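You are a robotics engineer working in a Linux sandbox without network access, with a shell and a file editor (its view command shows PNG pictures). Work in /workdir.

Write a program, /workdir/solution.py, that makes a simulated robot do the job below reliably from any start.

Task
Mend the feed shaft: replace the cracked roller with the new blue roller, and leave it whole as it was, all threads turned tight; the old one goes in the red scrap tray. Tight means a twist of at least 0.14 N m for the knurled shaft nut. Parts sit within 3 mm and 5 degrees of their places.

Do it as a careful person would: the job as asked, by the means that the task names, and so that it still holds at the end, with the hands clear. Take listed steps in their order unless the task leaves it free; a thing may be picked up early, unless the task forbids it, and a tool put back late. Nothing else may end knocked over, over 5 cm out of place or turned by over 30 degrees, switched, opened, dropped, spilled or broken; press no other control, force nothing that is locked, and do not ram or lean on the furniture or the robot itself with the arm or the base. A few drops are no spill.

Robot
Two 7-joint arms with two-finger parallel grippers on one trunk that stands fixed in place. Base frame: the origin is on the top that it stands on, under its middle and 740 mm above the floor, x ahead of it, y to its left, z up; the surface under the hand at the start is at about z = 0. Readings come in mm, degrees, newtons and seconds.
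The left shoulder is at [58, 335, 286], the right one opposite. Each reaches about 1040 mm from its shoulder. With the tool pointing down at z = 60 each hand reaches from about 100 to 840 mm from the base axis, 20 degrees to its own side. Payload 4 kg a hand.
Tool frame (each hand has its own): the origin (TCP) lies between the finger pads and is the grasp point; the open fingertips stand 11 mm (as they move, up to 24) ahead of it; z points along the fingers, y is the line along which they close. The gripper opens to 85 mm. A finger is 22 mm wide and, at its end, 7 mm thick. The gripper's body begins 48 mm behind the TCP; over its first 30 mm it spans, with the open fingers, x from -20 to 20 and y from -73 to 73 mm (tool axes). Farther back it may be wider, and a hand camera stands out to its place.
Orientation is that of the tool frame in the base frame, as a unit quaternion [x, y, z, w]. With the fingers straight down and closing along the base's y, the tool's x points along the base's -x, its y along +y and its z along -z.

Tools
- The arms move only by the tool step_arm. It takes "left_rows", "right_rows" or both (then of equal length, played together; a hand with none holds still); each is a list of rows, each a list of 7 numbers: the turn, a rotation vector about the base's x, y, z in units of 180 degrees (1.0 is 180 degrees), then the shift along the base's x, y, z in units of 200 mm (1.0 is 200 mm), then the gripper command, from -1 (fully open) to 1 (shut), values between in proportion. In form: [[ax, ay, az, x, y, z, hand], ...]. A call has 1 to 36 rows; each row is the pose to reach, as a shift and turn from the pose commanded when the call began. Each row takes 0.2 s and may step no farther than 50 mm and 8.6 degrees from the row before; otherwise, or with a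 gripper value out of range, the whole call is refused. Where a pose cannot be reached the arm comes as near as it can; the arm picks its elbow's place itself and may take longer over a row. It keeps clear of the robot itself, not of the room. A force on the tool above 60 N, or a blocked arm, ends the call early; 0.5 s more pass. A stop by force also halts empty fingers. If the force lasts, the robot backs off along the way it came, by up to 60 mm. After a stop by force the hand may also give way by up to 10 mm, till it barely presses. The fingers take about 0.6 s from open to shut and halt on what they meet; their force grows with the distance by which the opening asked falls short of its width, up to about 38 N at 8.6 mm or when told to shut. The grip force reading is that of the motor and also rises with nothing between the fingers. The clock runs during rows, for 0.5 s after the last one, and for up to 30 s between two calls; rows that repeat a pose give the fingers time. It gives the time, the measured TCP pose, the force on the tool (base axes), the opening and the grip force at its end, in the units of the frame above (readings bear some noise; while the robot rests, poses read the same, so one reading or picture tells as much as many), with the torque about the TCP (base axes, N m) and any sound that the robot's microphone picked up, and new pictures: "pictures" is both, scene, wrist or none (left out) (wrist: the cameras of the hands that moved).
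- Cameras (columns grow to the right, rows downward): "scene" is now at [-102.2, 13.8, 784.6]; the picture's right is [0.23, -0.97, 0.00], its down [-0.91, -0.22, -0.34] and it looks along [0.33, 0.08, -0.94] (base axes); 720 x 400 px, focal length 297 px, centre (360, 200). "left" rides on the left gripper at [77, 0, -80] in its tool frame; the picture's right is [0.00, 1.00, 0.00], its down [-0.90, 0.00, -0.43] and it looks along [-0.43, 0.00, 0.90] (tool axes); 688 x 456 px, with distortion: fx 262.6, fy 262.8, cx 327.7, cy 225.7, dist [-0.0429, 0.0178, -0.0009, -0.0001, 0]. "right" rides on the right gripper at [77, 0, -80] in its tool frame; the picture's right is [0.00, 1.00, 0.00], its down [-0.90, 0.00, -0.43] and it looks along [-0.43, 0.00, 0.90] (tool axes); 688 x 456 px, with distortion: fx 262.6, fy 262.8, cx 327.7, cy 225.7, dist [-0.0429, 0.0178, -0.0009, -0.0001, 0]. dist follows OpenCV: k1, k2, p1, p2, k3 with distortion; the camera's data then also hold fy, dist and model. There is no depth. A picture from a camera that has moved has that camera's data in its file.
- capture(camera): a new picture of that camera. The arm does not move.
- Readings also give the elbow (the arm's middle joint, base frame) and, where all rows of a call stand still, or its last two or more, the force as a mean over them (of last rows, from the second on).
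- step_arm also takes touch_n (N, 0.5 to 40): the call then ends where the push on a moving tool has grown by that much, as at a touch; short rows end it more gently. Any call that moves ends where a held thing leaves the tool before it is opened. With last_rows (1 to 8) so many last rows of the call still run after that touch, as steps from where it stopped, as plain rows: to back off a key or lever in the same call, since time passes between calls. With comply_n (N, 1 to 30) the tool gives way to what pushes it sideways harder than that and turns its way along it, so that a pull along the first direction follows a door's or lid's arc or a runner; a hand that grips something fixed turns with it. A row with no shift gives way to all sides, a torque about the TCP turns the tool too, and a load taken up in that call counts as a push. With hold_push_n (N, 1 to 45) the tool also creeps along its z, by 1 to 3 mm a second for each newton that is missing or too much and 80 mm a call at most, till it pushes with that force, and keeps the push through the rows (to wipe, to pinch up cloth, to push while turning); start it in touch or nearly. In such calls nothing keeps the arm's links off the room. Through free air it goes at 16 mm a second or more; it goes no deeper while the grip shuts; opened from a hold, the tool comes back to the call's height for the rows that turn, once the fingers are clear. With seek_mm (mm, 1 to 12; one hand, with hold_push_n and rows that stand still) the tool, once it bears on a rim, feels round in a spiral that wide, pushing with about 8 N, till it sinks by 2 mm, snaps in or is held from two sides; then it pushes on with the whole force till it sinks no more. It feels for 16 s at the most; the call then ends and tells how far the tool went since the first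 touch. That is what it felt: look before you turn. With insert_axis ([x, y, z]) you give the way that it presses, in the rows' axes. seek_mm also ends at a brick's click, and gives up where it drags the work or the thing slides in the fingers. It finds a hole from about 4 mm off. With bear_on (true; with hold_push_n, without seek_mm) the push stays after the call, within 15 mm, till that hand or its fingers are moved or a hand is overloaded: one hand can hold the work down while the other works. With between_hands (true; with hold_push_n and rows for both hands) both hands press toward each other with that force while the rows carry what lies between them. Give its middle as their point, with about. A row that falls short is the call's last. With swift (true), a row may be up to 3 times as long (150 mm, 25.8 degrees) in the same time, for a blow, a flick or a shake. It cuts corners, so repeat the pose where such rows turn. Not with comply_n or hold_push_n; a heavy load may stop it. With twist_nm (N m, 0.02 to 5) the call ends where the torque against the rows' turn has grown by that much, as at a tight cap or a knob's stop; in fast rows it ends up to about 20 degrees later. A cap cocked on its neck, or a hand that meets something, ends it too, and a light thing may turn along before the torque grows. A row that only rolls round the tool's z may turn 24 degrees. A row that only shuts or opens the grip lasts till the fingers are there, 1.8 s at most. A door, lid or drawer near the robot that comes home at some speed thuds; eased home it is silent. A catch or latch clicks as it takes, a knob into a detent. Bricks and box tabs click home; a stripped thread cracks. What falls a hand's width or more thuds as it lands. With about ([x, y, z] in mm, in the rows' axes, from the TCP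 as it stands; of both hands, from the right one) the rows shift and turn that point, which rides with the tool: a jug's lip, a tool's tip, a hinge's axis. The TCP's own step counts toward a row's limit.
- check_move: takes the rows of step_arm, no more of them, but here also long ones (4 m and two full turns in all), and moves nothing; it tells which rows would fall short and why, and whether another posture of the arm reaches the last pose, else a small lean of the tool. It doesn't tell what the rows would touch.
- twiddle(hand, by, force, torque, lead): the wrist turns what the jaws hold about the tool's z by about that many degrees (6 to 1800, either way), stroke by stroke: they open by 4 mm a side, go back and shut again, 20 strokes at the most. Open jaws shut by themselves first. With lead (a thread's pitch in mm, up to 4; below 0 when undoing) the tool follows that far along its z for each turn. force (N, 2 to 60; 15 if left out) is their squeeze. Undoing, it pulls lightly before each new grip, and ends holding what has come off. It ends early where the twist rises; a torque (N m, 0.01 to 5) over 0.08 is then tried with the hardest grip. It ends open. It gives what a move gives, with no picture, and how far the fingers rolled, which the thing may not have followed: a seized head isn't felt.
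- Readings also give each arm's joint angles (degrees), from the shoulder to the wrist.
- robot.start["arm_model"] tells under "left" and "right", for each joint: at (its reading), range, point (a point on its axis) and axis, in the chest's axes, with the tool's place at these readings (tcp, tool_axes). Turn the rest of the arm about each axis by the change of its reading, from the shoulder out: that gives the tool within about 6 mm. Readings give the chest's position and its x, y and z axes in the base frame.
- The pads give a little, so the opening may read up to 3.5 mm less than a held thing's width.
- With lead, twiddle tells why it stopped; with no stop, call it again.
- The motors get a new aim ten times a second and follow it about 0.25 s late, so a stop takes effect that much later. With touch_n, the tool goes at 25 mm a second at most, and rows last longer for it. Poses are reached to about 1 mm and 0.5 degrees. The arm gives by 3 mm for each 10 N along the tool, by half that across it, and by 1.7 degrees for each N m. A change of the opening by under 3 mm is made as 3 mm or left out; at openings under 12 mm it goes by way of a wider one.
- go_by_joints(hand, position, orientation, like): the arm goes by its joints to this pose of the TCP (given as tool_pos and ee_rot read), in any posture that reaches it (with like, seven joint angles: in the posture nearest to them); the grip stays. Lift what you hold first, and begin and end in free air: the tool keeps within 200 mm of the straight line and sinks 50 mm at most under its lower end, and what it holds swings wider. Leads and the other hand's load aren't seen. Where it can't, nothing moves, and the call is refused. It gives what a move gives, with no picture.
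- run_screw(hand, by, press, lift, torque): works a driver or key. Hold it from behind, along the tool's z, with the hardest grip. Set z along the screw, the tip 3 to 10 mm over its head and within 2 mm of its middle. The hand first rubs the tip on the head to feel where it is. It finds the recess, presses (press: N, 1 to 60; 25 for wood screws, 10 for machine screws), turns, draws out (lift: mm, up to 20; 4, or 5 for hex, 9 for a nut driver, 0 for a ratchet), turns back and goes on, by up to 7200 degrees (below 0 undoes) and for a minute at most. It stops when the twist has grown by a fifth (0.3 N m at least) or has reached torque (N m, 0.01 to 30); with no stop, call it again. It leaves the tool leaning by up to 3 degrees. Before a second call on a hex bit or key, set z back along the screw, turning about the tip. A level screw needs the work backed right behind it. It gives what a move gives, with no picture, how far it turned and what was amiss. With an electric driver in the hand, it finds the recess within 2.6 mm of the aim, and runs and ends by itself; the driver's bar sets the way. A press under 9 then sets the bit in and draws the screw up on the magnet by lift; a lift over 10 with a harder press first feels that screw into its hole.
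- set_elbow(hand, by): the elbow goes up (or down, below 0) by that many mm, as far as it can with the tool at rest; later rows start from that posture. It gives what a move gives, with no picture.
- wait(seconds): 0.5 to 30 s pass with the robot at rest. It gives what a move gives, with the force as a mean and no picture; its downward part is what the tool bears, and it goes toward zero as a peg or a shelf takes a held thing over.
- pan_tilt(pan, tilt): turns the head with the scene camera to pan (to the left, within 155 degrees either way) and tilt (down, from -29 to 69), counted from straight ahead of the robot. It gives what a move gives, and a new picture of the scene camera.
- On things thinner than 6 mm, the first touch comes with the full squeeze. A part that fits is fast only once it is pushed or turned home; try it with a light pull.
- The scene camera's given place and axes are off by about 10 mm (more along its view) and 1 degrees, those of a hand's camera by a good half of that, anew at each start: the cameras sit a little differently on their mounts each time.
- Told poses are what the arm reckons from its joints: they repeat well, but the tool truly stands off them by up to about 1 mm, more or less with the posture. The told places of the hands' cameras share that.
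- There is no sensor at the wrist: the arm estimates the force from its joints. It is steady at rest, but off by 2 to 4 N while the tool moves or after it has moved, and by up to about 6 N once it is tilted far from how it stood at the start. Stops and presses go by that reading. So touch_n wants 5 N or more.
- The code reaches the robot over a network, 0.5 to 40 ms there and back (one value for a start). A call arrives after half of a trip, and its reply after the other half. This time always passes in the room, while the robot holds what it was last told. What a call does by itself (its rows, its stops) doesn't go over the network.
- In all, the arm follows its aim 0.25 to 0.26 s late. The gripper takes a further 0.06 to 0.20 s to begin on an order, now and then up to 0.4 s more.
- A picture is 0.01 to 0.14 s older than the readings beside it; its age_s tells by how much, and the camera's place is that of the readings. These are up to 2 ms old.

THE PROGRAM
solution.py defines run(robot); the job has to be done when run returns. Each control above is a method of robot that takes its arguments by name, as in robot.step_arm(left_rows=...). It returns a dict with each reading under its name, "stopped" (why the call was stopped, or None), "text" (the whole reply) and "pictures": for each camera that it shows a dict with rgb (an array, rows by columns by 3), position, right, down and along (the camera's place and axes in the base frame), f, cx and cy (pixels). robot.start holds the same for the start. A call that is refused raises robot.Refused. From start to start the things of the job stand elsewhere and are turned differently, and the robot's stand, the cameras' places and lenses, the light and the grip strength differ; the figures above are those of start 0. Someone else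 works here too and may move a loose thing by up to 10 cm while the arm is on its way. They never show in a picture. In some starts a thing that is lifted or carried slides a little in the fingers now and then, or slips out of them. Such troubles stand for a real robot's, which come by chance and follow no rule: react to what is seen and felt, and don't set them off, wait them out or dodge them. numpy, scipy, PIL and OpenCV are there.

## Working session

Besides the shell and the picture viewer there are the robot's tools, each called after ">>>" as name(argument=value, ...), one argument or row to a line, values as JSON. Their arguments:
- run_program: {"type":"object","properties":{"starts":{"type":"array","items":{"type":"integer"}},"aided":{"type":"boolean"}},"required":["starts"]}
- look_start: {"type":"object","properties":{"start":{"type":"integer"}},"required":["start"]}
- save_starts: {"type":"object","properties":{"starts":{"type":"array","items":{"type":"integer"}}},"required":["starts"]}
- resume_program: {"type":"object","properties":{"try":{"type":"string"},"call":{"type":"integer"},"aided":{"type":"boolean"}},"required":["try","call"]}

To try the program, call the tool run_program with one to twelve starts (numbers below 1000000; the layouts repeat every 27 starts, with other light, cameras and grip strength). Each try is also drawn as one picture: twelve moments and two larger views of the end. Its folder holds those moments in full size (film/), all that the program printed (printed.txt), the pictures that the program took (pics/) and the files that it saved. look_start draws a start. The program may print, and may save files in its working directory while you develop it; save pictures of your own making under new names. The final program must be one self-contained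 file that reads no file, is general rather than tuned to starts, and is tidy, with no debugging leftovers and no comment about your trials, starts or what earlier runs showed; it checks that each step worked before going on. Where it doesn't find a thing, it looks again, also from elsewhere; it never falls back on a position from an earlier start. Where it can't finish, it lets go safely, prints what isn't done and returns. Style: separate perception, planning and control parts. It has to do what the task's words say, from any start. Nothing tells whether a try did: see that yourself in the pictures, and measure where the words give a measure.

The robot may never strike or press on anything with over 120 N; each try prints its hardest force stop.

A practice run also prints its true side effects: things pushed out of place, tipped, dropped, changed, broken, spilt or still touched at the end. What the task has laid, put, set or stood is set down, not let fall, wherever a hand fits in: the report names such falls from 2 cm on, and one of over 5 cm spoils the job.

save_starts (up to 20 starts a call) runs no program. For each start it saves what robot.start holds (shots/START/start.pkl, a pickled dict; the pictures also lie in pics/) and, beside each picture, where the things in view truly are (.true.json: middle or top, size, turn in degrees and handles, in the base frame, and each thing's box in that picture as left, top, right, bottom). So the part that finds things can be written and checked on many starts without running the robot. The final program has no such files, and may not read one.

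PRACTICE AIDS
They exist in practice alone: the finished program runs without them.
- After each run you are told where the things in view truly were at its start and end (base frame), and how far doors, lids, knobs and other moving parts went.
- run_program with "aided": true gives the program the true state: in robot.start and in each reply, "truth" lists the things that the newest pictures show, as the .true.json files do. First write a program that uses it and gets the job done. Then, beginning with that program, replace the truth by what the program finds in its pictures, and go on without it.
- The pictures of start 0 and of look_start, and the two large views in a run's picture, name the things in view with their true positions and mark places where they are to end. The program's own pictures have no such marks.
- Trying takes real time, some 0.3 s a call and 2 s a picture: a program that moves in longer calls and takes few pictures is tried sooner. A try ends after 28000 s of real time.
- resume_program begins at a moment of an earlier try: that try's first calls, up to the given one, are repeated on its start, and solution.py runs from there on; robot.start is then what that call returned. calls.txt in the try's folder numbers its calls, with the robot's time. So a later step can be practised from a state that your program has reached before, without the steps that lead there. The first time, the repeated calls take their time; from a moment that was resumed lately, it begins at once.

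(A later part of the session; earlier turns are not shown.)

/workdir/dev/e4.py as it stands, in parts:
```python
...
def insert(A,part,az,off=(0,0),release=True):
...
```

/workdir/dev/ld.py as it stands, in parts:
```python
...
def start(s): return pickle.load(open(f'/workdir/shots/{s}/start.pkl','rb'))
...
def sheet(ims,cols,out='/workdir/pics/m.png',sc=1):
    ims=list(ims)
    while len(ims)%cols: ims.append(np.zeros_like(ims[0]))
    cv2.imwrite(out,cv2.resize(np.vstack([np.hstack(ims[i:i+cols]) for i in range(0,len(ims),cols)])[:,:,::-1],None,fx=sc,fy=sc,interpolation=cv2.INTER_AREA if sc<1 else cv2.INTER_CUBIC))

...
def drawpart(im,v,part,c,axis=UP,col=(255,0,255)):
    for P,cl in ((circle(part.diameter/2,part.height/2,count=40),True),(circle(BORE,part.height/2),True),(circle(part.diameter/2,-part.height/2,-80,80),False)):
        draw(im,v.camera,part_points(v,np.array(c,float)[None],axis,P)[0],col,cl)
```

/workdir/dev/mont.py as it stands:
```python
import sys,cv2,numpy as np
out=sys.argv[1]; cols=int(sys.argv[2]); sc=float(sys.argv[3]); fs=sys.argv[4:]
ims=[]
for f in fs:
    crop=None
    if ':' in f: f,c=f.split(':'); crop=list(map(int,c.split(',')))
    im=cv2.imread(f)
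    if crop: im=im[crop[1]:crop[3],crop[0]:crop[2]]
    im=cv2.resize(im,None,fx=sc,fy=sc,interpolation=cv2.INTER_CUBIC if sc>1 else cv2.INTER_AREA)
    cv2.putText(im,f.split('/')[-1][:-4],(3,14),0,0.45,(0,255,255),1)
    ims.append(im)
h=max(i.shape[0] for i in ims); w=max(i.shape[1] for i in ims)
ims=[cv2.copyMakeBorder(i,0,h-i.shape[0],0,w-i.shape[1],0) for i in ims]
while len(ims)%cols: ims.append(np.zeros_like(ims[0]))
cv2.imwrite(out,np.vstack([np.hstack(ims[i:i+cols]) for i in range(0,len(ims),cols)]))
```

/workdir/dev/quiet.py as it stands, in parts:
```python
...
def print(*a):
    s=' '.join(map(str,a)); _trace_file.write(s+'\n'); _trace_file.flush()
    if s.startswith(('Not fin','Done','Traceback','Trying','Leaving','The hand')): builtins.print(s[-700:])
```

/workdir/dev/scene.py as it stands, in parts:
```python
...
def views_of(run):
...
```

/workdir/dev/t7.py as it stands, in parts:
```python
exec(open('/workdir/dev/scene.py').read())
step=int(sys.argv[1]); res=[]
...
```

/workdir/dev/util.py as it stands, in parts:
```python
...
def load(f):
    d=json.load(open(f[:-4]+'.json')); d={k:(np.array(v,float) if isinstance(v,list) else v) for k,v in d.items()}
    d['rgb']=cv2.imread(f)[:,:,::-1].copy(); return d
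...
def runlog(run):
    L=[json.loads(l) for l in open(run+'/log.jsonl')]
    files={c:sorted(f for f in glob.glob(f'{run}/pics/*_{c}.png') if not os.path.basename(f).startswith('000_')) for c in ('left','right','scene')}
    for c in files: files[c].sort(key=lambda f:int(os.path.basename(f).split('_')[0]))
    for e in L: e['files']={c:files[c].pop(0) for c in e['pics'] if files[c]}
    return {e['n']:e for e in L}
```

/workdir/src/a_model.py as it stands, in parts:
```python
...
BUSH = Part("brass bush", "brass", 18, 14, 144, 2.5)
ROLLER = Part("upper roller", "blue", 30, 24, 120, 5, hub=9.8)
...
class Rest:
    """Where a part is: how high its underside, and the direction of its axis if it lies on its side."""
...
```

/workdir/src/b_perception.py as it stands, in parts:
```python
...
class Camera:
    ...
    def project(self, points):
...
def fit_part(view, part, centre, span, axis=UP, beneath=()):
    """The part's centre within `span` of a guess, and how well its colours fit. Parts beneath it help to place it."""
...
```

>>> run_program(
  starts=[221,240,219,222,224,228,233,238],
  aided=true,
)

```text
start 221: the program ran to its end; ended at 717 s after 556 calls; force stops 0; side effects: none; picture: runs/020_start221/film.png
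truly, at the start (base frame, mm): drive gear middle [141.0, 55.0, 41.0], turned -94.0 degrees; blue roller middle [200.0, 20.0, 12.0], turned -103.0 degrees; long spacer middle [141.0, 55.0, 103.0], turned -94.0 degrees; blue roller middle [141.0, 55.0, 132.0], turned -94.0 degrees; belt pulley middle [141.0, 55.0, 164.0], turned -94.0 degrees; knurled shaft nut middle [141.0, 55.0, 177.0], turned -94.0 degrees; cracked roller middle [141.0, 55.0, 74.0], turned -94.0 degrees; feed scrap top [141.0, -94.0, 4.0], turned 82.0 degrees; leaflet middle [436.0, 15.0, 133.0], turned -89.0 degrees; red scrap tray middle [141.0, -94.0, 15.0], turned 82.0 degrees
truly, at the end (base frame, mm): brass bush middle [249.0, -263.0, 8.0], turned 53.0 degrees; belt pulley middle [320.0, -138.0, 6.0], turned 140.0 degrees; red scrap tray middle [141.0, -94.0, 15.0], turned 83.0 degrees; leaflet middle [436.0, 15.0, 133.0], turned -89.0 degrees
Trying again: the belt pulley has slipped from the fingers.
Trying again: the brass bush has slipped from the fingers.
Trying again: the long spacer has slipped from the fingers.
Trying again: there is no free way for the left arm.
Trying again: there is no free way for the left arm.
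Trying again: the long spacer has slid in the fingers.
Trying again: there is no room for the hand at the brass bush.
Trying again: the jaws shut at 0 mm, which is not the brass bush.
Trying again: the jaws shut at 0 mm, which is not the brass bush.
Trying again: the jaws shut at 0 mm, which is not the brass bush.
Trying again: the jaws shut at 0 mm, which is not the brass bush.
Leaving out a view: there is no free way for the left arm.
Leaving out a view: there is no free way for the left arm.
Leaving out a view: there is no free way for the left arm.
Leaving out a view: there is no free way for the left arm.
Leaving out a view: there is no free way for the left arm.
Leaving out a view: there is no free way for the left arm.
Leaving out a view: there is no free way for the left arm.
Leaving out a view: there is no free way for the left arm.
Leaving out a view: there is no free way for the left arm.
Leaving out a view: there is no free way for the left arm.
Leaving out a view: there is no free way for the left arm.
Leaving out a view: there is no free way for the left arm.
Leaving out a view: there is no free way for the left arm.
Leaving out a view: there is no free way for the left arm.
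Leaving out a view: there is no free way for the left arm.
Leaving out a view: there is no free way for the left arm.
Leaving out a view: there is no free way for the left arm.
Leaving out a view: there is no free way for the left arm.
Leaving out a view: there is no free way for the left arm.
Leaving out a view: there is no free way for the left arm.
Leaving out a view: there is no free way for the left arm.
Leaving out a view: there is no free way for the left arm.
Leaving out a view: there is no free way for the left arm.
Leaving out a view: there is no free way for the left arm.
Not finished: the brass bush was not found.

start 240: the program ran to its end; ended at 334 s after 221 calls; force stops 0; side effects: none; picture: runs/020_start240/film.png
truly, at the start (base frame, mm): drive gear middle [121.0, 96.0, 41.0], turned -94.0 degrees; blue roller middle [222.0, 114.0, 12.0], turned -165.0 degrees; blue roller middle [121.0, 96.0, 132.0], turned -94.0 degrees; belt pulley middle [121.0, 96.0, 164.0], turned -94.0 degrees; knurled shaft nut middle [121.0, 96.0, 177.0], turned -94.0 degrees; cracked roller middle [121.0, 96.0, 74.0], turned -94.0 degrees; feed scrap top [122.0, -85.0, 4.0], turned 79.0 degrees; leaflet middle [423.0, 5.0, 133.0], turned -110.0 degrees
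truly, at the end (base frame, mm): drive gear middle [121.0, 96.0, 41.0], turned -94.0 degrees; short spacer middle [121.0, 96.0, 54.0], turned -94.0 degrees; blue roller middle [121.0, 96.0, 74.0], turned -135.0 degrees; long spacer middle [112.0, 39.0, 17.0], turned -170.0 degrees; blue roller middle [11.0, -60.0, 12.0], turned 51.0 degrees; brass bush middle [303.0, 0.0, 7.0], turned -145.0 degrees; belt pulley middle [147.0, 2.0, 17.0], turned -11.0 degrees; knurled shaft nut middle [192.0, 220.0, 6.0], turned -13.0 degrees; cracked roller middle [122.0, -82.0, 16.0], turned -94.0 degrees; feed scrap top [122.0, -85.0, 4.0], turned 79.0 degrees; red scrap tray middle [122.0, -85.0, 15.0], turned 79.0 degrees; leaflet middle [424.0, 5.0, 133.0], turned -110.0 degrees
Trying again: the belt pulley has slipped from the fingers.
Trying again: the brass bush has slipped from the fingers.
Trying again: the upper roller has slipped from the fingers.
Trying again: the long spacer has slipped from the fingers.
Not finished: no hand can get at the long spacer.

start 219: the program ran to its end; ended at 335 s after 242 calls; force stops 0; side effects: none; picture: runs/020_start219/film.png
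truly, at the start (base frame, mm): drive gear middle [142.0, 143.0, 41.0], turned -84.0 degrees; blue roller middle [208.0, 34.0, 12.0], turned -153.0 degrees; blue roller middle [142.0, 143.0, 132.0], turned -84.0 degrees; belt pulley middle [142.0, 143.0, 164.0], turned -84.0 degrees; knurled shaft nut middle [142.0, 143.0, 177.0], turned -84.0 degrees; cracked roller middle [142.0, 143.0, 74.0], turned -84.0 degrees; feed scrap top [213.0, -141.0, 4.0], turned -84.0 degrees; leaflet middle [444.0, 275.0, 133.0], turned -74.0 degrees; red scrap tray middle [213.0, -141.0, 15.0], turned -84.0 degrees
truly, at the end (base frame, mm): drive gear middle [142.0, 143.0, 41.0], turned -84.0 degrees; short spacer middle [142.0, 143.0, 54.0], turned -84.0 degrees; blue roller middle [208.0, 34.0, 12.0], turned -153.0 degrees; long spacer middle [353.0, 232.0, 15.0], turned -93.0 degrees; blue roller middle [311.0, 85.0, 12.0], turned -83.0 degrees; brass bush middle [352.0, 213.0, 7.0], turned -11.0 degrees; belt pulley middle [246.0, 139.0, 6.0], turned -135.0 degrees; knurled shaft nut middle [240.0, 214.0, 6.0], turned 5.0 degrees; cracked roller middle [142.0, 143.0, 74.0], turned -84.0 degrees; feed scrap top [213.0, -141.0, 4.0], turned -84.0 degrees; leaflet middle [444.0, 275.0, 133.0], turned -74.0 degrees; red scrap tray middle [213.0, -141.0, 15.0], turned -84.0 degrees
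Trying again: the brass bush has slipped from the fingers.
Trying again: the long spacer has slipped from the fingers.
Not finished: the long spacer was not found.

start 222: the program ran to its end; ended at 576 s after 449 calls; force stops 0; side effects: none; picture: runs/020_start222/film.png
truly, at the start (base frame, mm): drive gear middle [118.0, 84.0, 41.0], turned -86.0 degrees; blue roller middle [172.0, -26.0, 12.0], turned 27.0 degrees; blue roller middle [118.0, 84.0, 132.0], turned -86.0 degrees; belt pulley middle [118.0, 84.0, 164.0], turned -86.0 degrees; knurled shaft nut middle [118.0, 84.0, 177.0], turned -86.0 degrees; cracked roller middle [118.0, 84.0, 74.0], turned -86.0 degrees; feed scrap top [178.0, -202.0, 4.0], turned -86.0 degrees; leaflet middle [427.0, 78.0, 133.0], turned -93.0 degrees; red scrap tray middle [178.0, -202.0, 15.0], turned -86.0 degrees
truly, at the end (base frame, mm): drive gear middle [118.0, 84.0, 41.0], turned -86.0 degrees; short spacer middle [118.0, 84.0, 54.0], turned -87.0 degrees; blue roller middle [118.0, 84.0, 74.0], turned 26.0 degrees; long spacer middle [119.0, 84.0, 103.0], turned -106.0 degrees; blue roller middle [78.0, -89.0, 12.0], turned -56.0 degrees; brass bush middle [40.0, 175.0, 7.0], turned -86.0 degrees; belt pulley middle [133.0, 17.0, 6.0], turned 79.0 degrees; knurled shaft nut middle [207.0, 161.0, 6.0], turned -2.0 degrees; cracked roller middle [180.0, -203.0, 16.0], turned -87.0 degrees; feed scrap top [178.0, -202.0, 4.0], turned -86.0 degrees; red scrap tray middle [178.0, -202.0, 15.0], turned -86.0 degrees; leaflet middle [427.0, 78.0, 133.0], turned -93.0 degrees
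Trying again: the belt pulley has slipped from the fingers.
Trying again: the upper roller has slipped from the fingers.
Trying again: the spot for the part is not bare.
Trying again: the spot for the part is not bare.
Trying again: the spot for the part is not bare.
Trying again: the spot for the part is not bare.
Trying again: the spot for the part is not bare.
Trying again: the spot for the part is not bare.
Trying again: the spot for the part is not bare.
Trying again: the spot for the part is not bare.
Trying again: the spot for the part is not bare.
Trying again: the spot for the part is not bare.
Trying again: the spot for the part is not bare.
Trying again: the spot for the part is not bare.
Trying again: the spot for the part is not bare.
Trying again: the spot for the part is not bare.
Trying again: the spot for the part is not bare.
Trying again: the spot for the part is not bare.
Trying again: there is no free way for the right arm.
Trying again: the upper roller has slid in the fingers.
Trying again: the upper roller has slid in the fingers.
Not finished: the upper roller could not be brought to the shaft.

start 224: the program ran to its end; ended at 460 s after 302 calls; force stops 0; side effects: none; picture: runs/020_start224/film.png
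truly, at the start (base frame, mm): drive gear middle [68.0, 152.0, 41.0], turned -92.0 degrees; blue roller middle [105.0, -15.0, 12.0], turned 24.0 degrees; blue roller middle [68.0, 152.0, 132.0], turned -92.0 degrees; belt pulley middle [68.0, 152.0, 164.0], turned -92.0 degrees; knurled shaft nut middle [68.0, 152.0, 177.0], turned -92.0 degrees; cracked roller middle [68.0, 152.0, 74.0], turned -92.0 degrees; feed scrap top [100.0, -139.0, 4.0], turned -92.0 degrees; leaflet middle [359.0, 31.0, 133.0], turned -110.0 degrees
truly, at the end (base frame, mm): drive gear middle [68.0, 152.0, 41.0], turned -91.0 degrees; blue roller middle [68.0, 152.0, 74.0], turned 20.0 degrees; long spacer middle [68.0, 152.0, 103.0], turned -78.0 degrees; blue roller middle [68.0, 152.0, 132.0], turned 152.0 degrees; brass bush middle [42.0, 91.0, 8.0], turned 176.0 degrees; belt pulley middle [141.0, -33.0, 6.0], turned 98.0 degrees; knurled shaft nut middle [173.0, 148.0, 6.0], turned 6.0 degrees; cracked roller middle [99.0, -143.0, 16.0], turned 80.0 degrees; feed scrap top [100.0, -139.0, 4.0], turned -92.0 degrees; leaflet middle [359.0, 31.0, 133.0], turned -110.0 degrees; red scrap tray middle [100.0, -139.0, 15.0], turned -92.0 degrees
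Trying again: the belt pulley has slipped from the fingers.
Trying again: the brass bush has slipped from the fingers.
Trying again: the upper roller has slipped from the fingers.
Trying again: there is no free way for the right arm.
Not finished: no hand can get at the brass bush.

start 228: the program ran to its end; ended at 741 s after 513 calls; force stops 0; side effects: none; picture: runs/020_start228/film.png
truly, at the start (base frame, mm): drive gear middle [148.0, 121.0, 41.0], turned -87.0 degrees; short spacer middle [148.0, 121.0, 54.0], turned -87.0 degrees; blue roller middle [36.0, -89.0, 12.0], turned -78.0 degrees; long spacer middle [148.0, 121.0, 103.0], turned -87.0 degrees; blue roller middle [148.0, 121.0, 132.0], turned -87.0 degrees; belt pulley middle [148.0, 121.0, 164.0], turned -87.0 degrees; knurled shaft nut middle [148.0, 121.0, 177.0], turned -87.0 degrees; cracked roller middle [148.0, 121.0, 74.0], turned -87.0 degrees; feed scrap top [202.0, -167.0, 4.0], turned -87.0 degrees; leaflet middle [430.0, 117.0, 133.0], turned -78.0 degrees; red scrap tray middle [202.0, -167.0, 15.0], turned -87.0 degrees
truly, at the end (base frame, mm): drive gear middle [148.0, 121.0, 41.0], turned -87.0 degrees; blue roller middle [148.0, 121.0, 74.0], turned -125.0 degrees; long spacer middle [148.0, 121.0, 103.0], turned -3.0 degrees; blue roller middle [148.0, 121.0, 132.0], turned 74.0 degrees; brass bush middle [148.0, 120.0, 151.0], turned -101.0 degrees; belt pulley middle [148.0, 121.0, 164.0], turned -84.0 degrees; knurled shaft nut middle [148.0, 121.0, 177.0], turned -4.0 degrees; cracked roller middle [202.0, -166.0, 16.0], turned -57.0 degrees; feed scrap top [202.0, -167.0, 4.0], turned -87.0 degrees; leaflet middle [430.0, 117.0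, 133.0], turned -78.0 degrees; red scrap tray middle [202.0, -167.0, 15.0], turned -87.0 degrees
Trying again: the belt pulley has slipped from the fingers.
Trying again: the upper roller has slipped from the fingers.
Trying again: the long spacer has slipped from the fingers.
Trying again: the new roller is not where it was.
Trying again: the new roller has slid in the fingers.
Trying again: the long spacer has slid in the fingers.
Done: the new roller is on the shaft, the nut is tight, and the cracked roller is in the tray.

start 233: the program ran to its end; ended at 601 s after 416 calls; force stops 0; side effects: none; picture: runs/020_start233/film.png
truly, at the start (base frame, mm): drive gear middle [116.0, 100.0, 41.0], turned -90.0 degrees; short spacer middle [116.0, 100.0, 54.0], turned -90.0 degrees; blue roller middle [218.0, 83.0, 12.0], turned 21.0 degrees; long spacer middle [116.0, 100.0, 103.0], turned -90.0 degrees; blue roller middle [116.0, 100.0, 132.0], turned -90.0 degrees; belt pulley middle [116.0, 100.0, 164.0], turned -90.0 degrees; knurled shaft nut middle [116.0, 100.0, 177.0], turned -90.0 degrees; cracked roller middle [116.0, 100.0, 74.0], turned -90.0 degrees; feed scrap top [151.0, -39.0, 4.0], turned -76.0 degrees; leaflet middle [369.0, 185.0, 133.0], turned -89.0 degrees; red scrap tray middle [151.0, -39.0, 15.0], turned -76.0 degrees
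truly, at the end (base frame, mm): drive gear middle [116.0, 100.0, 41.0], turned -90.0 degrees; short spacer middle [116.0, 100.0, 54.0], turned -90.0 degrees; blue roller middle [116.0, 100.0, 74.0], turned 62.0 degrees; long spacer middle [116.0, 100.0, 103.0], turned 108.0 degrees; blue roller middle [116.0, 100.0, 132.0], turned -108.0 degrees; brass bush middle [128.0, 31.0, 8.0], turned 10.0 degrees; belt pulley middle [261.0, -32.0, 6.0], turned -114.0 degrees; knurled shaft nut middle [200.0, 188.0, 6.0], turned -24.0 degrees; cracked roller middle [151.0, -39.0, 16.0], turned -80.0 degrees; feed scrap top [151.0, -40.0, 4.0], turned -76.0 degrees; red scrap tray middle [151.0, -40.0, 15.0], turned -76.0 degrees; leaflet middle [369.0, 185.0, 133.0], turned -89.0 degrees
Trying again: the belt pulley has slipped from the fingers.
Trying again: the brass bush has slipped from the fingers.
Trying again: the upper roller has slipped from the fingers.
Trying again: the long spacer has slipped from the fingers.
Leaving out a view: there is no free way for the left arm.
Trying again: the upper roller has slipped from the fingers.
Not finished: no hand can get at the brass bush.

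start 238: the program ran to its end; ended at 657 s after 450 calls; force stops 0; side effects: none; picture: runs/020_start238/film.png
truly, at the start (base frame, mm): drive gear middle [160.0, 100.0, 41.0], turned -90.0 degrees; blue roller middle [243.0, 54.0, 12.0], turned -89.0 degrees; long spacer middle [160.0, 100.0, 103.0], turned -90.0 degrees; blue roller middle [160.0, 100.0, 132.0], turned -90.0 degrees; belt pulley middle [160.0, 100.0, 164.0], turned -90.0 degrees; knurled shaft nut middle [160.0, 100.0, 177.0], turned -90.0 degrees; cracked roller middle [160.0, 100.0, 74.0], turned -90.0 degrees; feed scrap top [201.0, -190.0, 4.0], turned -90.0 degrees; leaflet middle [384.0, 120.0, 133.0], turned -87.0 degrees
truly, at the end (base frame, mm): drive gear middle [160.0, 100.0, 41.0], turned -90.0 degrees; blue roller middle [160.0, 100.0, 74.0], turned -60.0 degrees; long spacer middle [161.0, 100.0, 103.0], turned -179.0 degrees; blue roller middle [160.0, 100.0, 132.0], turned -90.0 degrees; belt pulley middle [160.0, 100.0, 164.0], turned -103.0 degrees; knurled shaft nut middle [160.0, 100.0, 177.0], turned -23.0 degrees; cracked roller middle [204.0, -190.0, 16.0], turned -90.0 degrees; feed scrap top [201.0, -190.0, 4.0], turned -90.0 degrees; leaflet middle [384.0, 120.0, 133.0], turned -87.0 degrees; red scrap tray middle [201.0, -190.0, 15.0], turned -90.0 degrees
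Trying again: the belt pulley has slipped from the fingers.
Trying again: the long spacer has slipped from the fingers.
Trying again: the jaws shut at 0 mm, which is not the long spacer.
Done: the new roller is on the shaft, the nut is tight, and the cracked roller is in the tray.
```

```bash
cd /workdir && cat > dev/tr.sh <<'E'
#!/bin/sh
sed 's/Rest(xy=array//; s/np.float64//g; s/, on_shaft=False)//; s/stroke 0.0 //; s/  */ /g' $1/trace.txt | cut -c1-170
E
chmod +x dev/tr.sh; dev/tr.sh runs/020_start222 | grep -A200 "DONE long spacer.*floor=86" | grep -v "not bare" | head -60; echo; dev/tr.sh runs/020_start221 | grep -A200 "DONE new roller" | grep -v "Leaving" | head -90
```

```text
[233 344s] deliver DONE long spacer ([117.8, 84.5]), floor=86, lying=None, on_shaft=True)
[237 349s] begin right upper roller [ 43.5 101. 15. -54. -25. ] q [ 94. 38. -11. 71. 16. 96. -160.]
[244 357s] grasp w 24.2 out 0.0 below 15.0 (15.0) ref None
[249 366s] begin right upper roller [154.1 231.5 15. 60. -25. ] q [ 69. 26. -25. 94. 33. 45. -51.]
[254 370s] begin right upper roller [255.9 271.1 15. 120. -25. ] q [ 34. 49. -58. 71. 26. 60. 36.]
[259 375s] begin right upper roller [269.8 121.8 15. 0. -25. ] q [ 76. 26. -8. 92. 32. 63. -98.]
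[264 378s] begin right upper roller [194.2 -36. 15. -30. -25. ] q [ 83. 14. -5. 109. 24. 72. -129.]
[269 381s] begin right upper roller [279.6 17.2 15. 0. -25. ] q [ 72. 13. -6. 110. 32. 56. -96.]
[274 387s] begin right upper roller [200.7 55. 15. 120. -25. ] q [ 10. 17. -52. 112. -12. 45. 68.]
[280 396s] begin right upper roller [ 299.1 -191.9 15. -120. -25. ] q [ -92. -51. -85. 101. -27. 94. -105.]
[285 399s] begin right upper roller [ 355.1 -307.2 15. -90. -25. ] q [-95. -39. -87. 112. -15. 67. -77.]
[290 402s] begin right upper roller [ 394.7 -408.9 15. -90. -25. ] q [-115. -34. -92. 112. -13. 58. -65.]
[295 408s] begin right upper roller [ 499.2 -399.2 15. 30. -25. ] q [-165. -18. -127. 111. -46. 56. 92.]
[300 412s] begin right upper roller [ 501.6 -263.4 15. -30. -25. ] q [-103. -45. -83. 110. -46. 56. 2.]
[305 416s] begin right upper roller [ 405. -197.1 15. 60. -25. ] q [-116. -10. -107. 122. -42. 53. 93.]
[311 425s] begin right upper roller [ 287.4 -388.8 15. -120. -25. ] q [-122. -70. -54. 118. -35. 92. -44.]
[316 427s] begin right upper roller [ 264.1 -300.6 15. -120. -25. ] q [-109. -76. -49. 116. -33. 104. -52.]
[322 440s] begin right upper roller [274.4 -88.7 15. 210. -25. ] q [ 3. 44. -72. 91. 24. 93. 131.]
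[327 443s] begin right upper roller [ 14.5 113. 15. 210. -25. ] q [ 50. 47. -64. 78. 17. 83. 100.]
[332 448s] begin right upper roller [-44.2 258.2 15. 120. -25. ] q [ 59. 21. -39. 104. 4. 36. 24.]
 release at [-44.5 258.3 -0. ] F [ 0.4 -0.2 2.3]
[342 459s] relocate upper roller ([-44.5, 259.1]), floor=(0.0), lying=(30.0)
Trying again: there is no free way for the right arm.
[362 480s] calibrate [3.55, -1.52, -12.41, 0.1, 0.19, 0.12] [ 39.8 175. ] views 5
[365 482s] begin left upper roller [ -50.1 255.9 15. -150. 30. ] q [103. 12. -52. 120. 6. 82. -9.]
[372 490s] grasp w 29.2 out -6.4 below 15.0 (15.0) ref None
[377 498s] begin left upper roller [ 63.9 -93.3 18.4 -190. -60. ] q [ 61. 45. 4. 82. -43. 100. 144.]
 release at [ 63.5 -93.1 3.1] F [2.3 1.7 0.4]
[392 519s] begin left upper roller [ 61.9 -94.8 16.1 -120. 20. ] q [114. 35. 32. 78. -6. 88. 37.]
 fit_held 0.0
[400 526s] grasp w 30.0 out -1.0 below 15.9 (16.1) ref 0.0
[404 531s] begin left upper roller [ 117.3 83.6 135.9 -120. 20. ] q [102. 10. 14. 112. 8. 75. 29.]
 fit_held 2.8000000000000003
Trying again: the upper roller has slid in the fingers.
[409 534s] begin left upper roller [ 78.4 -92.8 15.9 -120. 20. ] q [103. 32. 15. 78. 2. 88. 31.]
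 release at [ 78.3 -92.1 -0.1] F [ 0.9 -0.4 1. ]
[423 550s] begin left upper roller [ 80.2 -91.6 16.1 -70. 20. ] q [ 96. 34. 22. 76. -14. 92. -4.]
 fit_held 0.2666666666666667
[431 557s] grasp w 29.2 out 0.1 below 15.9 (16.1) ref 0.2666666666666667
[435 562s] begin left upper roller [117.8 84.5 135.9 -70. 20. ] q [ 95. 13. 24. 109. -5. 79. 2.]
 fit_held 2.666666666666667
Trying again: the upper roller has slid in the fingers.
[440 565s] begin left upper roller [ 78.8 -91.9 15.9 -70. 20. ] q [ 96. 34. 22. 76. -14. 92. -4.]
 release at [ 78.5 -91.4 0. ] F [1.3 0.3 1.2]
Not finished: the upper roller could not be brought to the shaft.
Left to do: upper roller to the shaft, brass bush to the shaft, belt pulley to the shaft, shaft nut to the shaft.
end 449 575.9 real 1147

[219 328s] deliver DONE new roller ([141.9, 55.4]), floor=62, lying=None, on_shaft=True)
[226 338s] begin left long spacer [ 236.8 -108.3 15. -63. 30. ] q [-103. -53. -144. 47. -22. 116. 13.]
[233 346s] grasp w 14.8 out -3.6 below 15.0 (15.0) ref None
 check 237 left hand would fall short: row 3 (row 3: the arm would meet the robot's body; short by 18.0 mm and 12.0 degrees; another posture of the arm reaches the last p
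Trying again: there is no free way for the left arm.
 check 238 left hand would fall short: row 3 (row 3: the arm would meet the robot's body; short by 21.0 mm and 21.0 degrees; another posture of the arm reaches the last p
Trying again: there is no free way for the left arm.
[241 357s] begin left long spacer [ 170.6 -241.2 20.6 -130. -60. ] q [-123. -37. -165. 101. -79. 71. 133.]
 release at [ 166.5 -247. 1.5] F [ 0.6 -1.3 -0.3]
[256 378s] begin left long spacer [ 166.4 -247.1 19.5 10. 30. ] q [-100. -52. -133. 55. -59. 103. -55.]
 fit_held 0.0
[264 385s] grasp w 14.8 out 0.3 below 19.2 (19.5) ref 0.0
[268 390s] begin left long spacer [141.6 55.4 105.2 0. 30. ] q [ -93. -23. -123. 109. -33. 88. -18.]
 fit_held 1.4666666666666668
Trying again: the long spacer has slid in the fingers.
[273 393s] begin left long spacer [209. 156.5 19.2 -30. 30. ] q [-103. -25. -127. 105. -15. 90. 14.]
 release at [209.6 156.2 1.4] F [-0.7 -1.2 1.6]
[285 405s] begin left long spacer [205. 159. 19.5 -30. 30. ] q [-102. -24. -126. 106. -15. 90. 14.]
 fit_held 0.0
[291 411s] grasp w 14.8 out -0.1 below 20.0 (19.5) ref 0.0
[295 415s] begin left long spacer [142. 55.3 106. -30. 30. ] q [ -91. -29. -129. 99. -25. 94. -1.]
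 fit_held -0.13333333333333333
[299 420s] meet_shaft 161.9
 release at [142.2 55.3 85.5] F [-0.2 -0.2 0.7]
[302 429s] deliver DONE long spacer ([141.9, 55.4]), floor=86, lying=None, on_shaft=True)
[306 434s] begin left upper roller [279.6 90.5 16.1 -90. 20. ] q [ -95. -23. -138. 98. -1. 78. 47.]
 fit_held 0.0
[312 440s] grasp w 28.9 out 0.4 below 16.3 (16.1) ref 0.0
[316 444s] begin left upper roller [141.9 55.8 136.3 -90. 20. ] q [ -75. -20. -140. 102. -5. 80. 27.]
 fit_held 0.2666666666666667
[320 449s] meet_shaft 168.8
 wobble [142. 54.9 166.3]
 release at [142. 54.9 119.7] F [ 2.1 -1.6 1.4]
[325 460s] deliver DONE upper roller ([141.9, 55.4]), floor=120, lying=None, on_shaft=True)
[329 465s] begin left brass bush [ 148.3 -177.6 10.6 -91. 0. ] q [ -83. -34. -145. 76. -20. 76. 29.]
[336 472s] grasp w 14.0 out -7.0 below 10.6 (10.6) ref None
[340 478s] begin left brass bush [ 250.6 -182.4 10.6 -50. 0. ] q [ -91. -40. -135. 68. -28. 82. 2.]
 release at [ 246.2 -177.6 -0.6] F [ 0.7 -1.3 0.7]
[350 489s] relocate brass bush ([ 247., -180.]), floor=(0.0), lying=(44.0)
[354 495s] begin left brass bush [ 253.5 -173.7 15. 44. 30. ] q [-101. -40. -127. 84. -60. 86. -62.]
Trying again: there is no room for the hand at the brass bush.
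[360 503s] begin left brass bush [ 249.2 -175.3 10.6 -51. 0. ] q [ -90. -40. -135. 70. -27. 81. 3.]
[366 509s] grasp w 14.0 out 0.0 below 10.6 (10.6) ref None
[370 515s] begin left brass bush [ 246.1 -177. 10.6 -90. 0. ] q [ -94. -38. -145. 69. -21. 79. 37.]
 release at [ 246.3 -177.9 0.2] F [ 0.2 -1. 0.3]
[380 526s] relocate brass bush ([ 245.1, -178. ]), floor=(0.0), lying=(8.0)
[384 532s] begin left brass bush [ 236.1 -179.3 15. -172. 30. ] q [ -78. -37. -152. 76. 14. 68. 88.]
Trying again: the jaws shut at 0 mm, which is not the brass bush.
[400 550s] relocate brass bush ([ 256.9, -179.1]), floor=(0.0), lying=(45.0)
[400 550s] search brass bush ([ 256.9, -179.1]), floor=(0.0), lying=(45.0)
[403 552s] begin left brass bush [ 256.9 -179.1 10.6 -135. 0. ] q [ -98. -38. -149. 68. -19. 79. 82.]
[412 561s] grasp w 16.8 out 0.0 below 10.6 (10.6) ref None
[416 567s] begin left brass bush [ 288.9 -210.1 10.6 -90. 0. ] q [ -97. -46. -136. 57. -30. 86. 42.]
 release at [ 289.1 -210.8 0.5] F [-0.4 -1.9 0.8]
[426 578s] relocate brass bush ([ 289.1, -210.2]), floor=(0.0), lying=(90.0)
[430 586s] begin left brass bush [ 289.1 -201.2 15. 90. 30. ] q [ -82. -40. -109. 97. -70. 66. -98.]
Trying again: the jaws shut at 0 mm, which is not the brass bush.
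[446 605s] relocate brass bush ([ 292.1, -214.3]), floor=(0.0), lying=(122.0)
[446 605s] search brass bush ([ 292.1, -214.3]), floor=(0.0), lying=(122.0)
[453 622s] begin left brass bush [ 287.3 -206.6 15. -238. 30. ] q [ -90. -9. -158. 119. 5. 23. 165.]
Trying again: the jaws shut at 0 mm, which is not the brass bush.
[470 643s] relocate brass bush ([ 292.1, -225.4]), floor=(0.0), lying=(29.0)
[470 643s] search brass bush ([ 292.1, -225.4]), floor=(0.0), lying=(29.0)
[473 645s] begin left brass bush [ 292.1 -225.4 10.6 -151. 0. ] q [-102. -46. -148. 53. -22. 86. 98.]
[480 652s] grasp w 14.0 out 0.0 below 10.6 (10.6) ref None
[484 657s] begin left brass bush [ 239.8 -266.8 10.6 -120. 0. ] q [ -96. -50. -142. 46. -28. 90. 62.]
 release at [ 239.4 -266.7 -0.2] F [ 0.3 -1.4 0.8]
[494 669s] relocate brass bush ([ 244.1, -263.1]), floor=(0.0), lying=(132.0)
[498 674s] begin left brass bush [ 238.1 -256.4 16. -48. -45. ] q [ -54. -40. -114. 105. -49. 18. 10.]
Trying again: the jaws shut at 0 mm, which is not the brass bush.
 check 511 left hand would fall short: row 2 (row 2: joint 3, 5 at its end (1 is at the shoulder); short by 4.0 mm and 10.0 degrees; another posture of the arm reaches th
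 check 512 left hand would fall short: row 4 (row 4: joint 3, 5 at its end (1 is at the shoulder); short by 19.0 mm and 16.0 degrees; another posture of the arm reaches t
 check 515 left hand would fall short: row 2 (row 2: joint 3, 5 at its end (1 is at the shoulder); short by 5.0 mm and 9.0 degrees; another posture of the arm reaches the
 check 518 left hand would fall short: row 2, 3 (row 2: joint 3, 5 at its end (1 is at the shoulder); short by 12.0 mm and 39.0 degrees; another posture of the arm reache
 check 519 left hand would fall short: row 2 (row 2: joint 3, 5 at its end (1 is at the shoulder); short by 10.0 mm and 10.0 degrees; another posture of the arm reaches t
 check 520 left hand would fall short: row 2 (row 2: joint 3, 5 at its end (1 is at the shoulder); short by 17.0 mm and 42.0 degrees; another posture of the arm reaches t
 check 523 left hand would fall short: row 2 (row 2: joint 3, 5 at its end (1 is at the shoulder); short by 10.0 mm and 9.0 degrees; another posture of the arm reaches th
 check 526 left hand would fall short: row 2 (row 2: joint 3, 5 at its end (1 is at the shoulder); short by 24.0 mm and 17.0 degrees; another posture of the arm reaches t
 check 527 left hand would fall short: row 2, 3, 4, 5 (row 2: joint 3, 5 at its end (1 is at the shoulder); short by 8.0 mm and 9.0 degrees; another posture of the arm re
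 check 528 left hand would fall short: row 1, 2 (row 1: joint 3, 5 at its end (1 is at the shoulder); short by 4.0 mm and 4.0 degrees; another posture of the arm reaches 
 check 531 left hand would fall short: row 3 (row 3: joint 3, 5 at its end (1 is at the shoulder); short by 11.0 mm and 16.0 degrees; no clear posture reaches the last po
 check 534 left hand would fall short: row 1, 2, 3 (row 1: joint 3, 5 at its end (1 is at the shoulder); short by 3.0 mm and 3.0 degrees; another posture of the arm reach
 check 535 left hand would fall short: row 2 (row 2: joint 3, 5 at its end (1 is at the shoulder); short by 13.0 mm and 8.0 degrees; another posture of the arm reaches th
 check 536 left hand would fall short: row 2, 3 (row 2: joint 3, 5 at its end (1 is at the shoulder); short by 25.0 mm and 39.0 degrees; another posture of the arm reache
 check 537 left hand would fall short: row 2 (row 2: joint 3, 5 at its end (1 is at the shoulder); short by 17.0 mm and 9.0 degrees; another posture of the arm reaches th
 check 540 left hand would fall short: row 2 (row 2: joint 3, 5 at its end (1 is at the shoulder); short by 35.0 mm and 37.0 degrees; another posture of the arm reaches t
 check 541 left hand would fall short: row 2 (row 2: joint 3, 5 at its end (1 is at the shoulder); short by 10.0 mm and 10.0 degrees; another posture of the arm reaches t
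 check 542 left hand would fall short: row 2 (row 2: joint 3, 5 at its end (1 is at the shoulder); short by 13.0 mm and 9.0 degrees; another posture of the arm reaches th
 check 545 left hand would fall short: row 2, 3, 4 (row 2: joint 3, 5 at its end (1 is at the shoulder); short by 20.0 mm and 39.0 degrees; another posture of the arm rea
 check 546 left hand would fall short: row 2, 3 (row 2: joint 3, 5 at its end (1 is at the shoulder); short by 33.0 mm and 38.0 degrees; another posture of the arm reache
```

```bash
cd /workdir && python3 - <<'E'
import sys; sys.path.insert(0,'dev')
from util import *
import subprocess
fs=[]
L=runlog('runs/020_start221')
for n in range(495,512):
    r=L[n]['reply']
    if 'left_joint angles' in r: print(n,L[n]['stack'][-4:-1],np.round(r['left_tool_pos']),np.round(r['left_joint angles']))
st=pickle.load(open('shots/0/start.pkl','rb')); print(st['arm_model']['left']['range'],st['arm_model']['right']['range'])
for s in range(0,27,2):
    st=pickle.load(open(f'shots/{s}/start.pkl','rb')); print(s,st['left_tool_pos'],np.round(st['left_joint angles']),st['right_tool_pos'],np.round(st['right_joint angles']))
for run,ns in (('runs/020_start222',(250,400,405,431,436)),('runs/020_start221',(388,))):
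    L=runlog(run)
    for n in ns:
        while L[n]['call']!='capture': n+=1
        fs+=list(L[n]['files'].values())
        print(n,[(t['name'],t.get('centre'),t.get('tilt')) for t in L[n]['reply'].get('truth',[]) if t['name'] in('blue roller',)])
subprocess.run(['python3','dev/mont.py','pics/m.png','3','0.66']+fs)
E
```

```text
495 ['deliver', 'ascend', 'move'] [ 240. -266.  245.] [ -96.  -50. -141.   46.  -29.   91.   63.]
497 ['begin', 'travel', 'move'] [ 231. -248.  241.] [ -54.  -40. -114.  105.  -49.   18.   10.]
499 ['fetch', 'take_from_table', 'move'] [ 230. -248.   75.] [ -81.  -47. -157.  112.  -41.  -17.    3.]
501 ['aim', 'settle', 'move'] [ 226. -246.   75.] [ -80.  -48. -162.  107.  -87.  -23.   37.]
502 ['fetch', 'take_from_table', 'move'] [ 226. -246.   27.] [ -81.  -54. -164.  106.  -75.  -24.   23.]
504 ['aim', 'settle', 'move'] [ 225. -246.   27.] [ -82.  -54. -167.  103.  -90.  -28.   34.]
505 ['wrapped', 'grasp', 'jaws'] [ 225. -246.   27.] [ -82.  -54. -167.  103.  -90.  -28.   34.]
506 ['deliver', 'ascend', 'jaws'] [ 225. -246.   27.] [ -82.  -54. -167.  103.  -90.  -28.   34.]
507 ['deliver', 'ascend', 'move'] [ 225. -246.  240.] [ -74.  -32. -155.   96. -136.  -35.   91.]
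508 ['deliver', 'take_stock', 'wrapped'] [ 225. -246.  240.] [ -74.  -32. -155.   96. -136.  -35.   91.]
510 ['travel', 'make_way', 'move'] [ 225. -246.  240.] [ -74.  -32. -155.   96. -136.  -35.   91.]
[[-175.0, 175.0], [-126.0, 126.0], [-175.0, 175.0], [2.0, 145.0], [-175.0, 175.0], [-117.0, 117.0], [-175.0, 175.0]] [[-175.0, 175.0], [-126.0, 126.0], [-175.0, 175.0], [2.0, 145.0], [-175.0, 175.0], [-117.0, 117.0], [-175.0, 175.0]]
0 [316.8, 441.7, 459.3] [ -26.   -4.   -2.   82.   -0.  102. -156.] [375.0, 17.0, 363.9] [ 48.  22.   1.  69.  -0.  89. 133.]
2 [411.2, 473.4, 391.7] [  24.   12.   59.   83.  -10.   91. -146.] [376.5, -12.9, 371.1] [ 45.  19.   0.  72.  -0.  89. 135.]
4 [323.0, 481.1, 424.6] [ -32.   -1.   -2.   86.   -0.   95. -150.] [370.0, 68.2, 414.2] [ 52.  28.  -0.  50.   0. 102. 128.]
6 [351.7, 132.6, 388.4] [  9.   7. -29.  85.   3.  89. 142.] [347.2, -143.8, 458.7] [ 32.   5.  -1.  74.   0. 102. 147.]
8 [332.5, 429.6, 452.5] [ -26.   -2.   -5.   82.   -0.  100. -159.] [374.9, 28.6, 341.7] [ 49.  23.   0.  71.  -0.  86. 132.]
10 [399.0, 483.6, 385.4] [  11.    9.   44.   85.   -6.   89. -148.] [376.2, -10.3, 341.7] [ 46.  19.   1.  77.  -0.  84. 135.]
12 [316.3, 203.1, 450.7] [ 40.  -4.  13.  84.   1. 100. 153.] [362.2, -101.3, 385.5] [ 20.  10. -20.  82.   3.  89. 140.]
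14 [428.1, 457.9, 370.7] [  20.   13.   50.   84.  -10.   88. -150.] [376.0, 14.0, 341.4] [ 47.  22.  -0.  73.   0.  85. 133.]
16 [372.4, 396.5, 409.7] [  -3.    0.    9.   87.    0.   92. -168.] [374.7, 34.2, 341.5] [ 50.  23.   1.  70.  -0.  86. 131.]
18 [452.2, -82.2, 371.2] [ 43.  39. -10.  39.   6. 102. 131.] [368.7, -442.5, 385.3] [  -5.    2.   16.   90.   -0.   88. -159.]
20 [344.7, 150.4, 402.1] [  7.   4. -27.  85.   2.  91. 146.] [346.0, -146.3, 449.6] [ 30.   4.  -2.  76.   0. 100. 147.]
22 [403.1, 220.7, 387.4] [-35.  16. -69.  84.  15.  90. 147.] [367.8, -77.1, 429.1] [ 34.  12.  -7.  70.   2.  97. 139.]
24 [421.1, 464.6, 382.5] [  30.   15.   68.   83.  -14.   90. -143.] [376.0, -14.2, 382.0] [ 45.  18.   0.  70.  -0.  91. 135.]
26 [363.6, 100.8, 398.9] [ 32.   9.  -6.  80.   1.  91. 142.] [321.8, -196.1, 438.2] [ 27.  -2.   0.  85.   0.  98. 153.]
250 [('blue roller', [118.0, 84.0, 74.0], 0), ('blue roller', [156.0, 233.0, 229.0], 90)]
400 [('blue roller', [118.0, 84.0, 74.0], 0), ('blue roller', [65.0, -94.0, 12.0], 180)]
405 [('blue roller', [118.0, 84.0, 74.0], 0), ('blue roller', [119.0, 87.0, 225.0], 180)]
431 [('blue roller', [118.0, 84.0, 74.0], 0), ('blue roller', [81.0, -89.0, 12.0], 179)]
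436 [('blue roller', [118.0, 84.0, 74.0], 0), ('blue roller', [116.0, 87.0, 225.0], 179)]
389 [('blue roller', [141.0, 55.0, 74.0], 0), ('blue roller', [141.0, 55.0, 132.0], 0)]
```

View /workdir/pics/m.png

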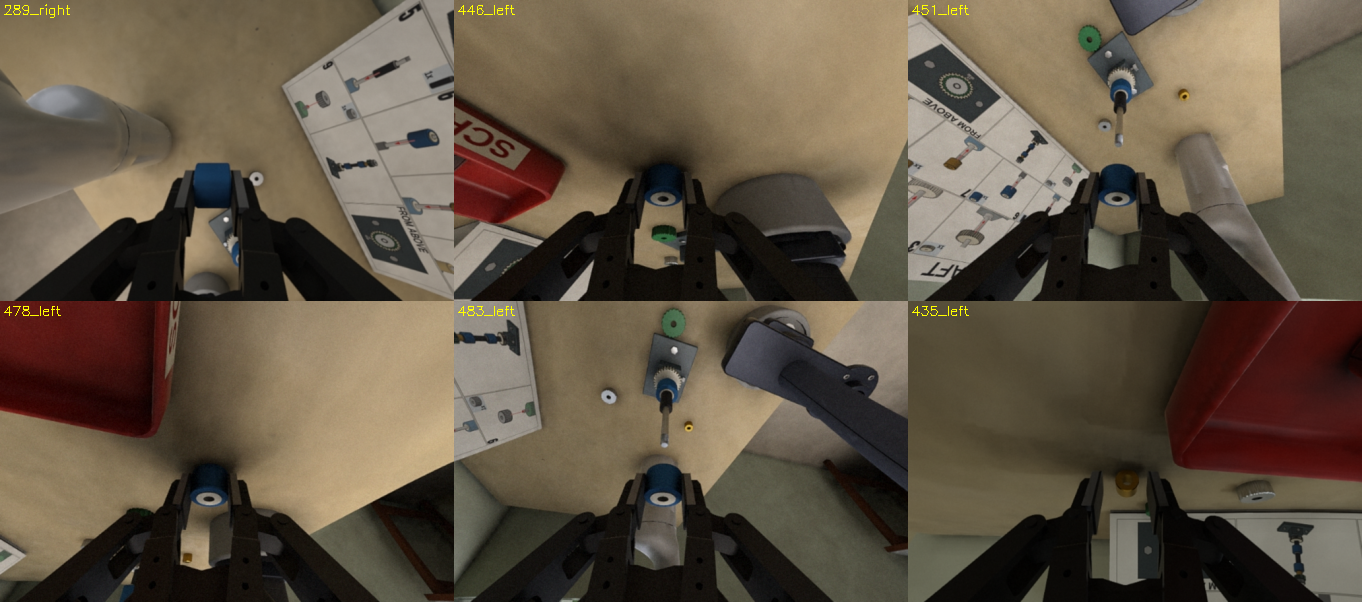

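```bash
cd /workdir && cat > dev/t10.py <<'E'
exec(open('/workdir/dev/scene.py').read())
ims=[]
for n,e,v,w in views_of('runs/020_start222'):
    if v.hand!='left': continue
    part=BUSH if n<363 else ROLLER
    T=[t for t in v.truth if t['name']==('brass bush' if n<363 else 'blue roller') and abs(t['centre'][2]-74)>3]
    if not T or 20<T[0]['tilt']<160: continue
    c=np.array(T[0]['centre']); f,fit=fit_part(v,part,c,6)
    print(n,e['stack'][-3:-1],c,f,round(fit,2))
    im=cv2.resize(v.pic['rgb'],None,fx=1,fy=1); u,vv=v.camera.project(c).astype(int); a=im.copy()
    drawpart(im,v,part,f,col=(0,255,0)); drawpart(a,v,part,c)
    if n in(350,353,356,359,362,394,397,400,405) or len(ims)<6:
        ims.append(np.vstack([cv2.resize(cv2.copyMakeBorder(x,50,50,50,50,0)[vv:vv+100,u:u+100],(200,200)) for x in (a,im)])); cv2.putText(ims[-1],str(n),(2,12),0,.5,(255,255,0),1)
sheet(ims,7)
E
python3 dev/t10.py
```

```text
349 ['calibrate', 'views_from'] [ 40. 175.   7.] [ 40.06 174.67   7.  ] 0.6
352 ['calibrate', 'views_from'] [ 40. 175.   7.] [ 39.56 174.83   7.  ] 0.6
355 ['calibrate', 'views_from'] [ 40. 175.   7.] [ 34.44 173.3    7.  ] 0.0
358 ['calibrate', 'views_from'] [ 40. 175.   7.] [ 40.   175.17   7.  ] 0.6
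362 ['calibrate', 'views_from'] [ 40. 175.   7.] [ 39.58 174.94   7.  ] 0.77
378 ['_put', 'put'] [ 65. -93. 219.] [ 62.6  -94.96 219.  ] 0.97
385 ['put', 'set_down'] [ 64. -93.  12.] [ 61.93 -94.76  12.  ] 1.0
394 ['take_from_table', 'aim'] [ 64. -93.  12.] [ 64.   -94.79  12.  ] 0.88
397 ['take_from_table', 'aim'] [ 64. -93.  12.] [ 63.61 -96.66  12.  ] 0.79
400 ['wrapped', 'grasp'] [ 65. -94.  12.] [ 65.2  -96.77  12.  ] 0.78
405 ['_put', 'put'] [119.  87. 225.] [119.76  84.77 225.  ] 0.82
410 ['_put', 'put'] [ 80. -90. 225.] [ 78.94 -93.82 225.  ] 0.75
417 ['put', 'set_down'] [ 80. -90.  12.] [ 80.22 -91.62  12.  ] 0.83
425 ['take_from_table', 'aim'] [ 80. -90.  12.] [ 81.53 -90.44  12.  ] 0.84
428 ['take_from_table', 'aim'] [ 80. -90.  12.] [ 82.29 -91.59  12.  ] 0.78
431 ['wrapped', 'grasp'] [ 81. -89.  12.] [ 84.04 -91.01  12.  ] 0.8
436 ['_put', 'put'] [116.  87. 225.] [119.38  85.24 225.  ] 0.77
441 ['_put', 'put'] [ 78. -90. 225.] [ 80.57 -92.26 225.  ] 0.77
448 ['put', 'set_down'] [ 78. -89.  12.] [ 79.48 -90.2   12.  ] 0.86
```

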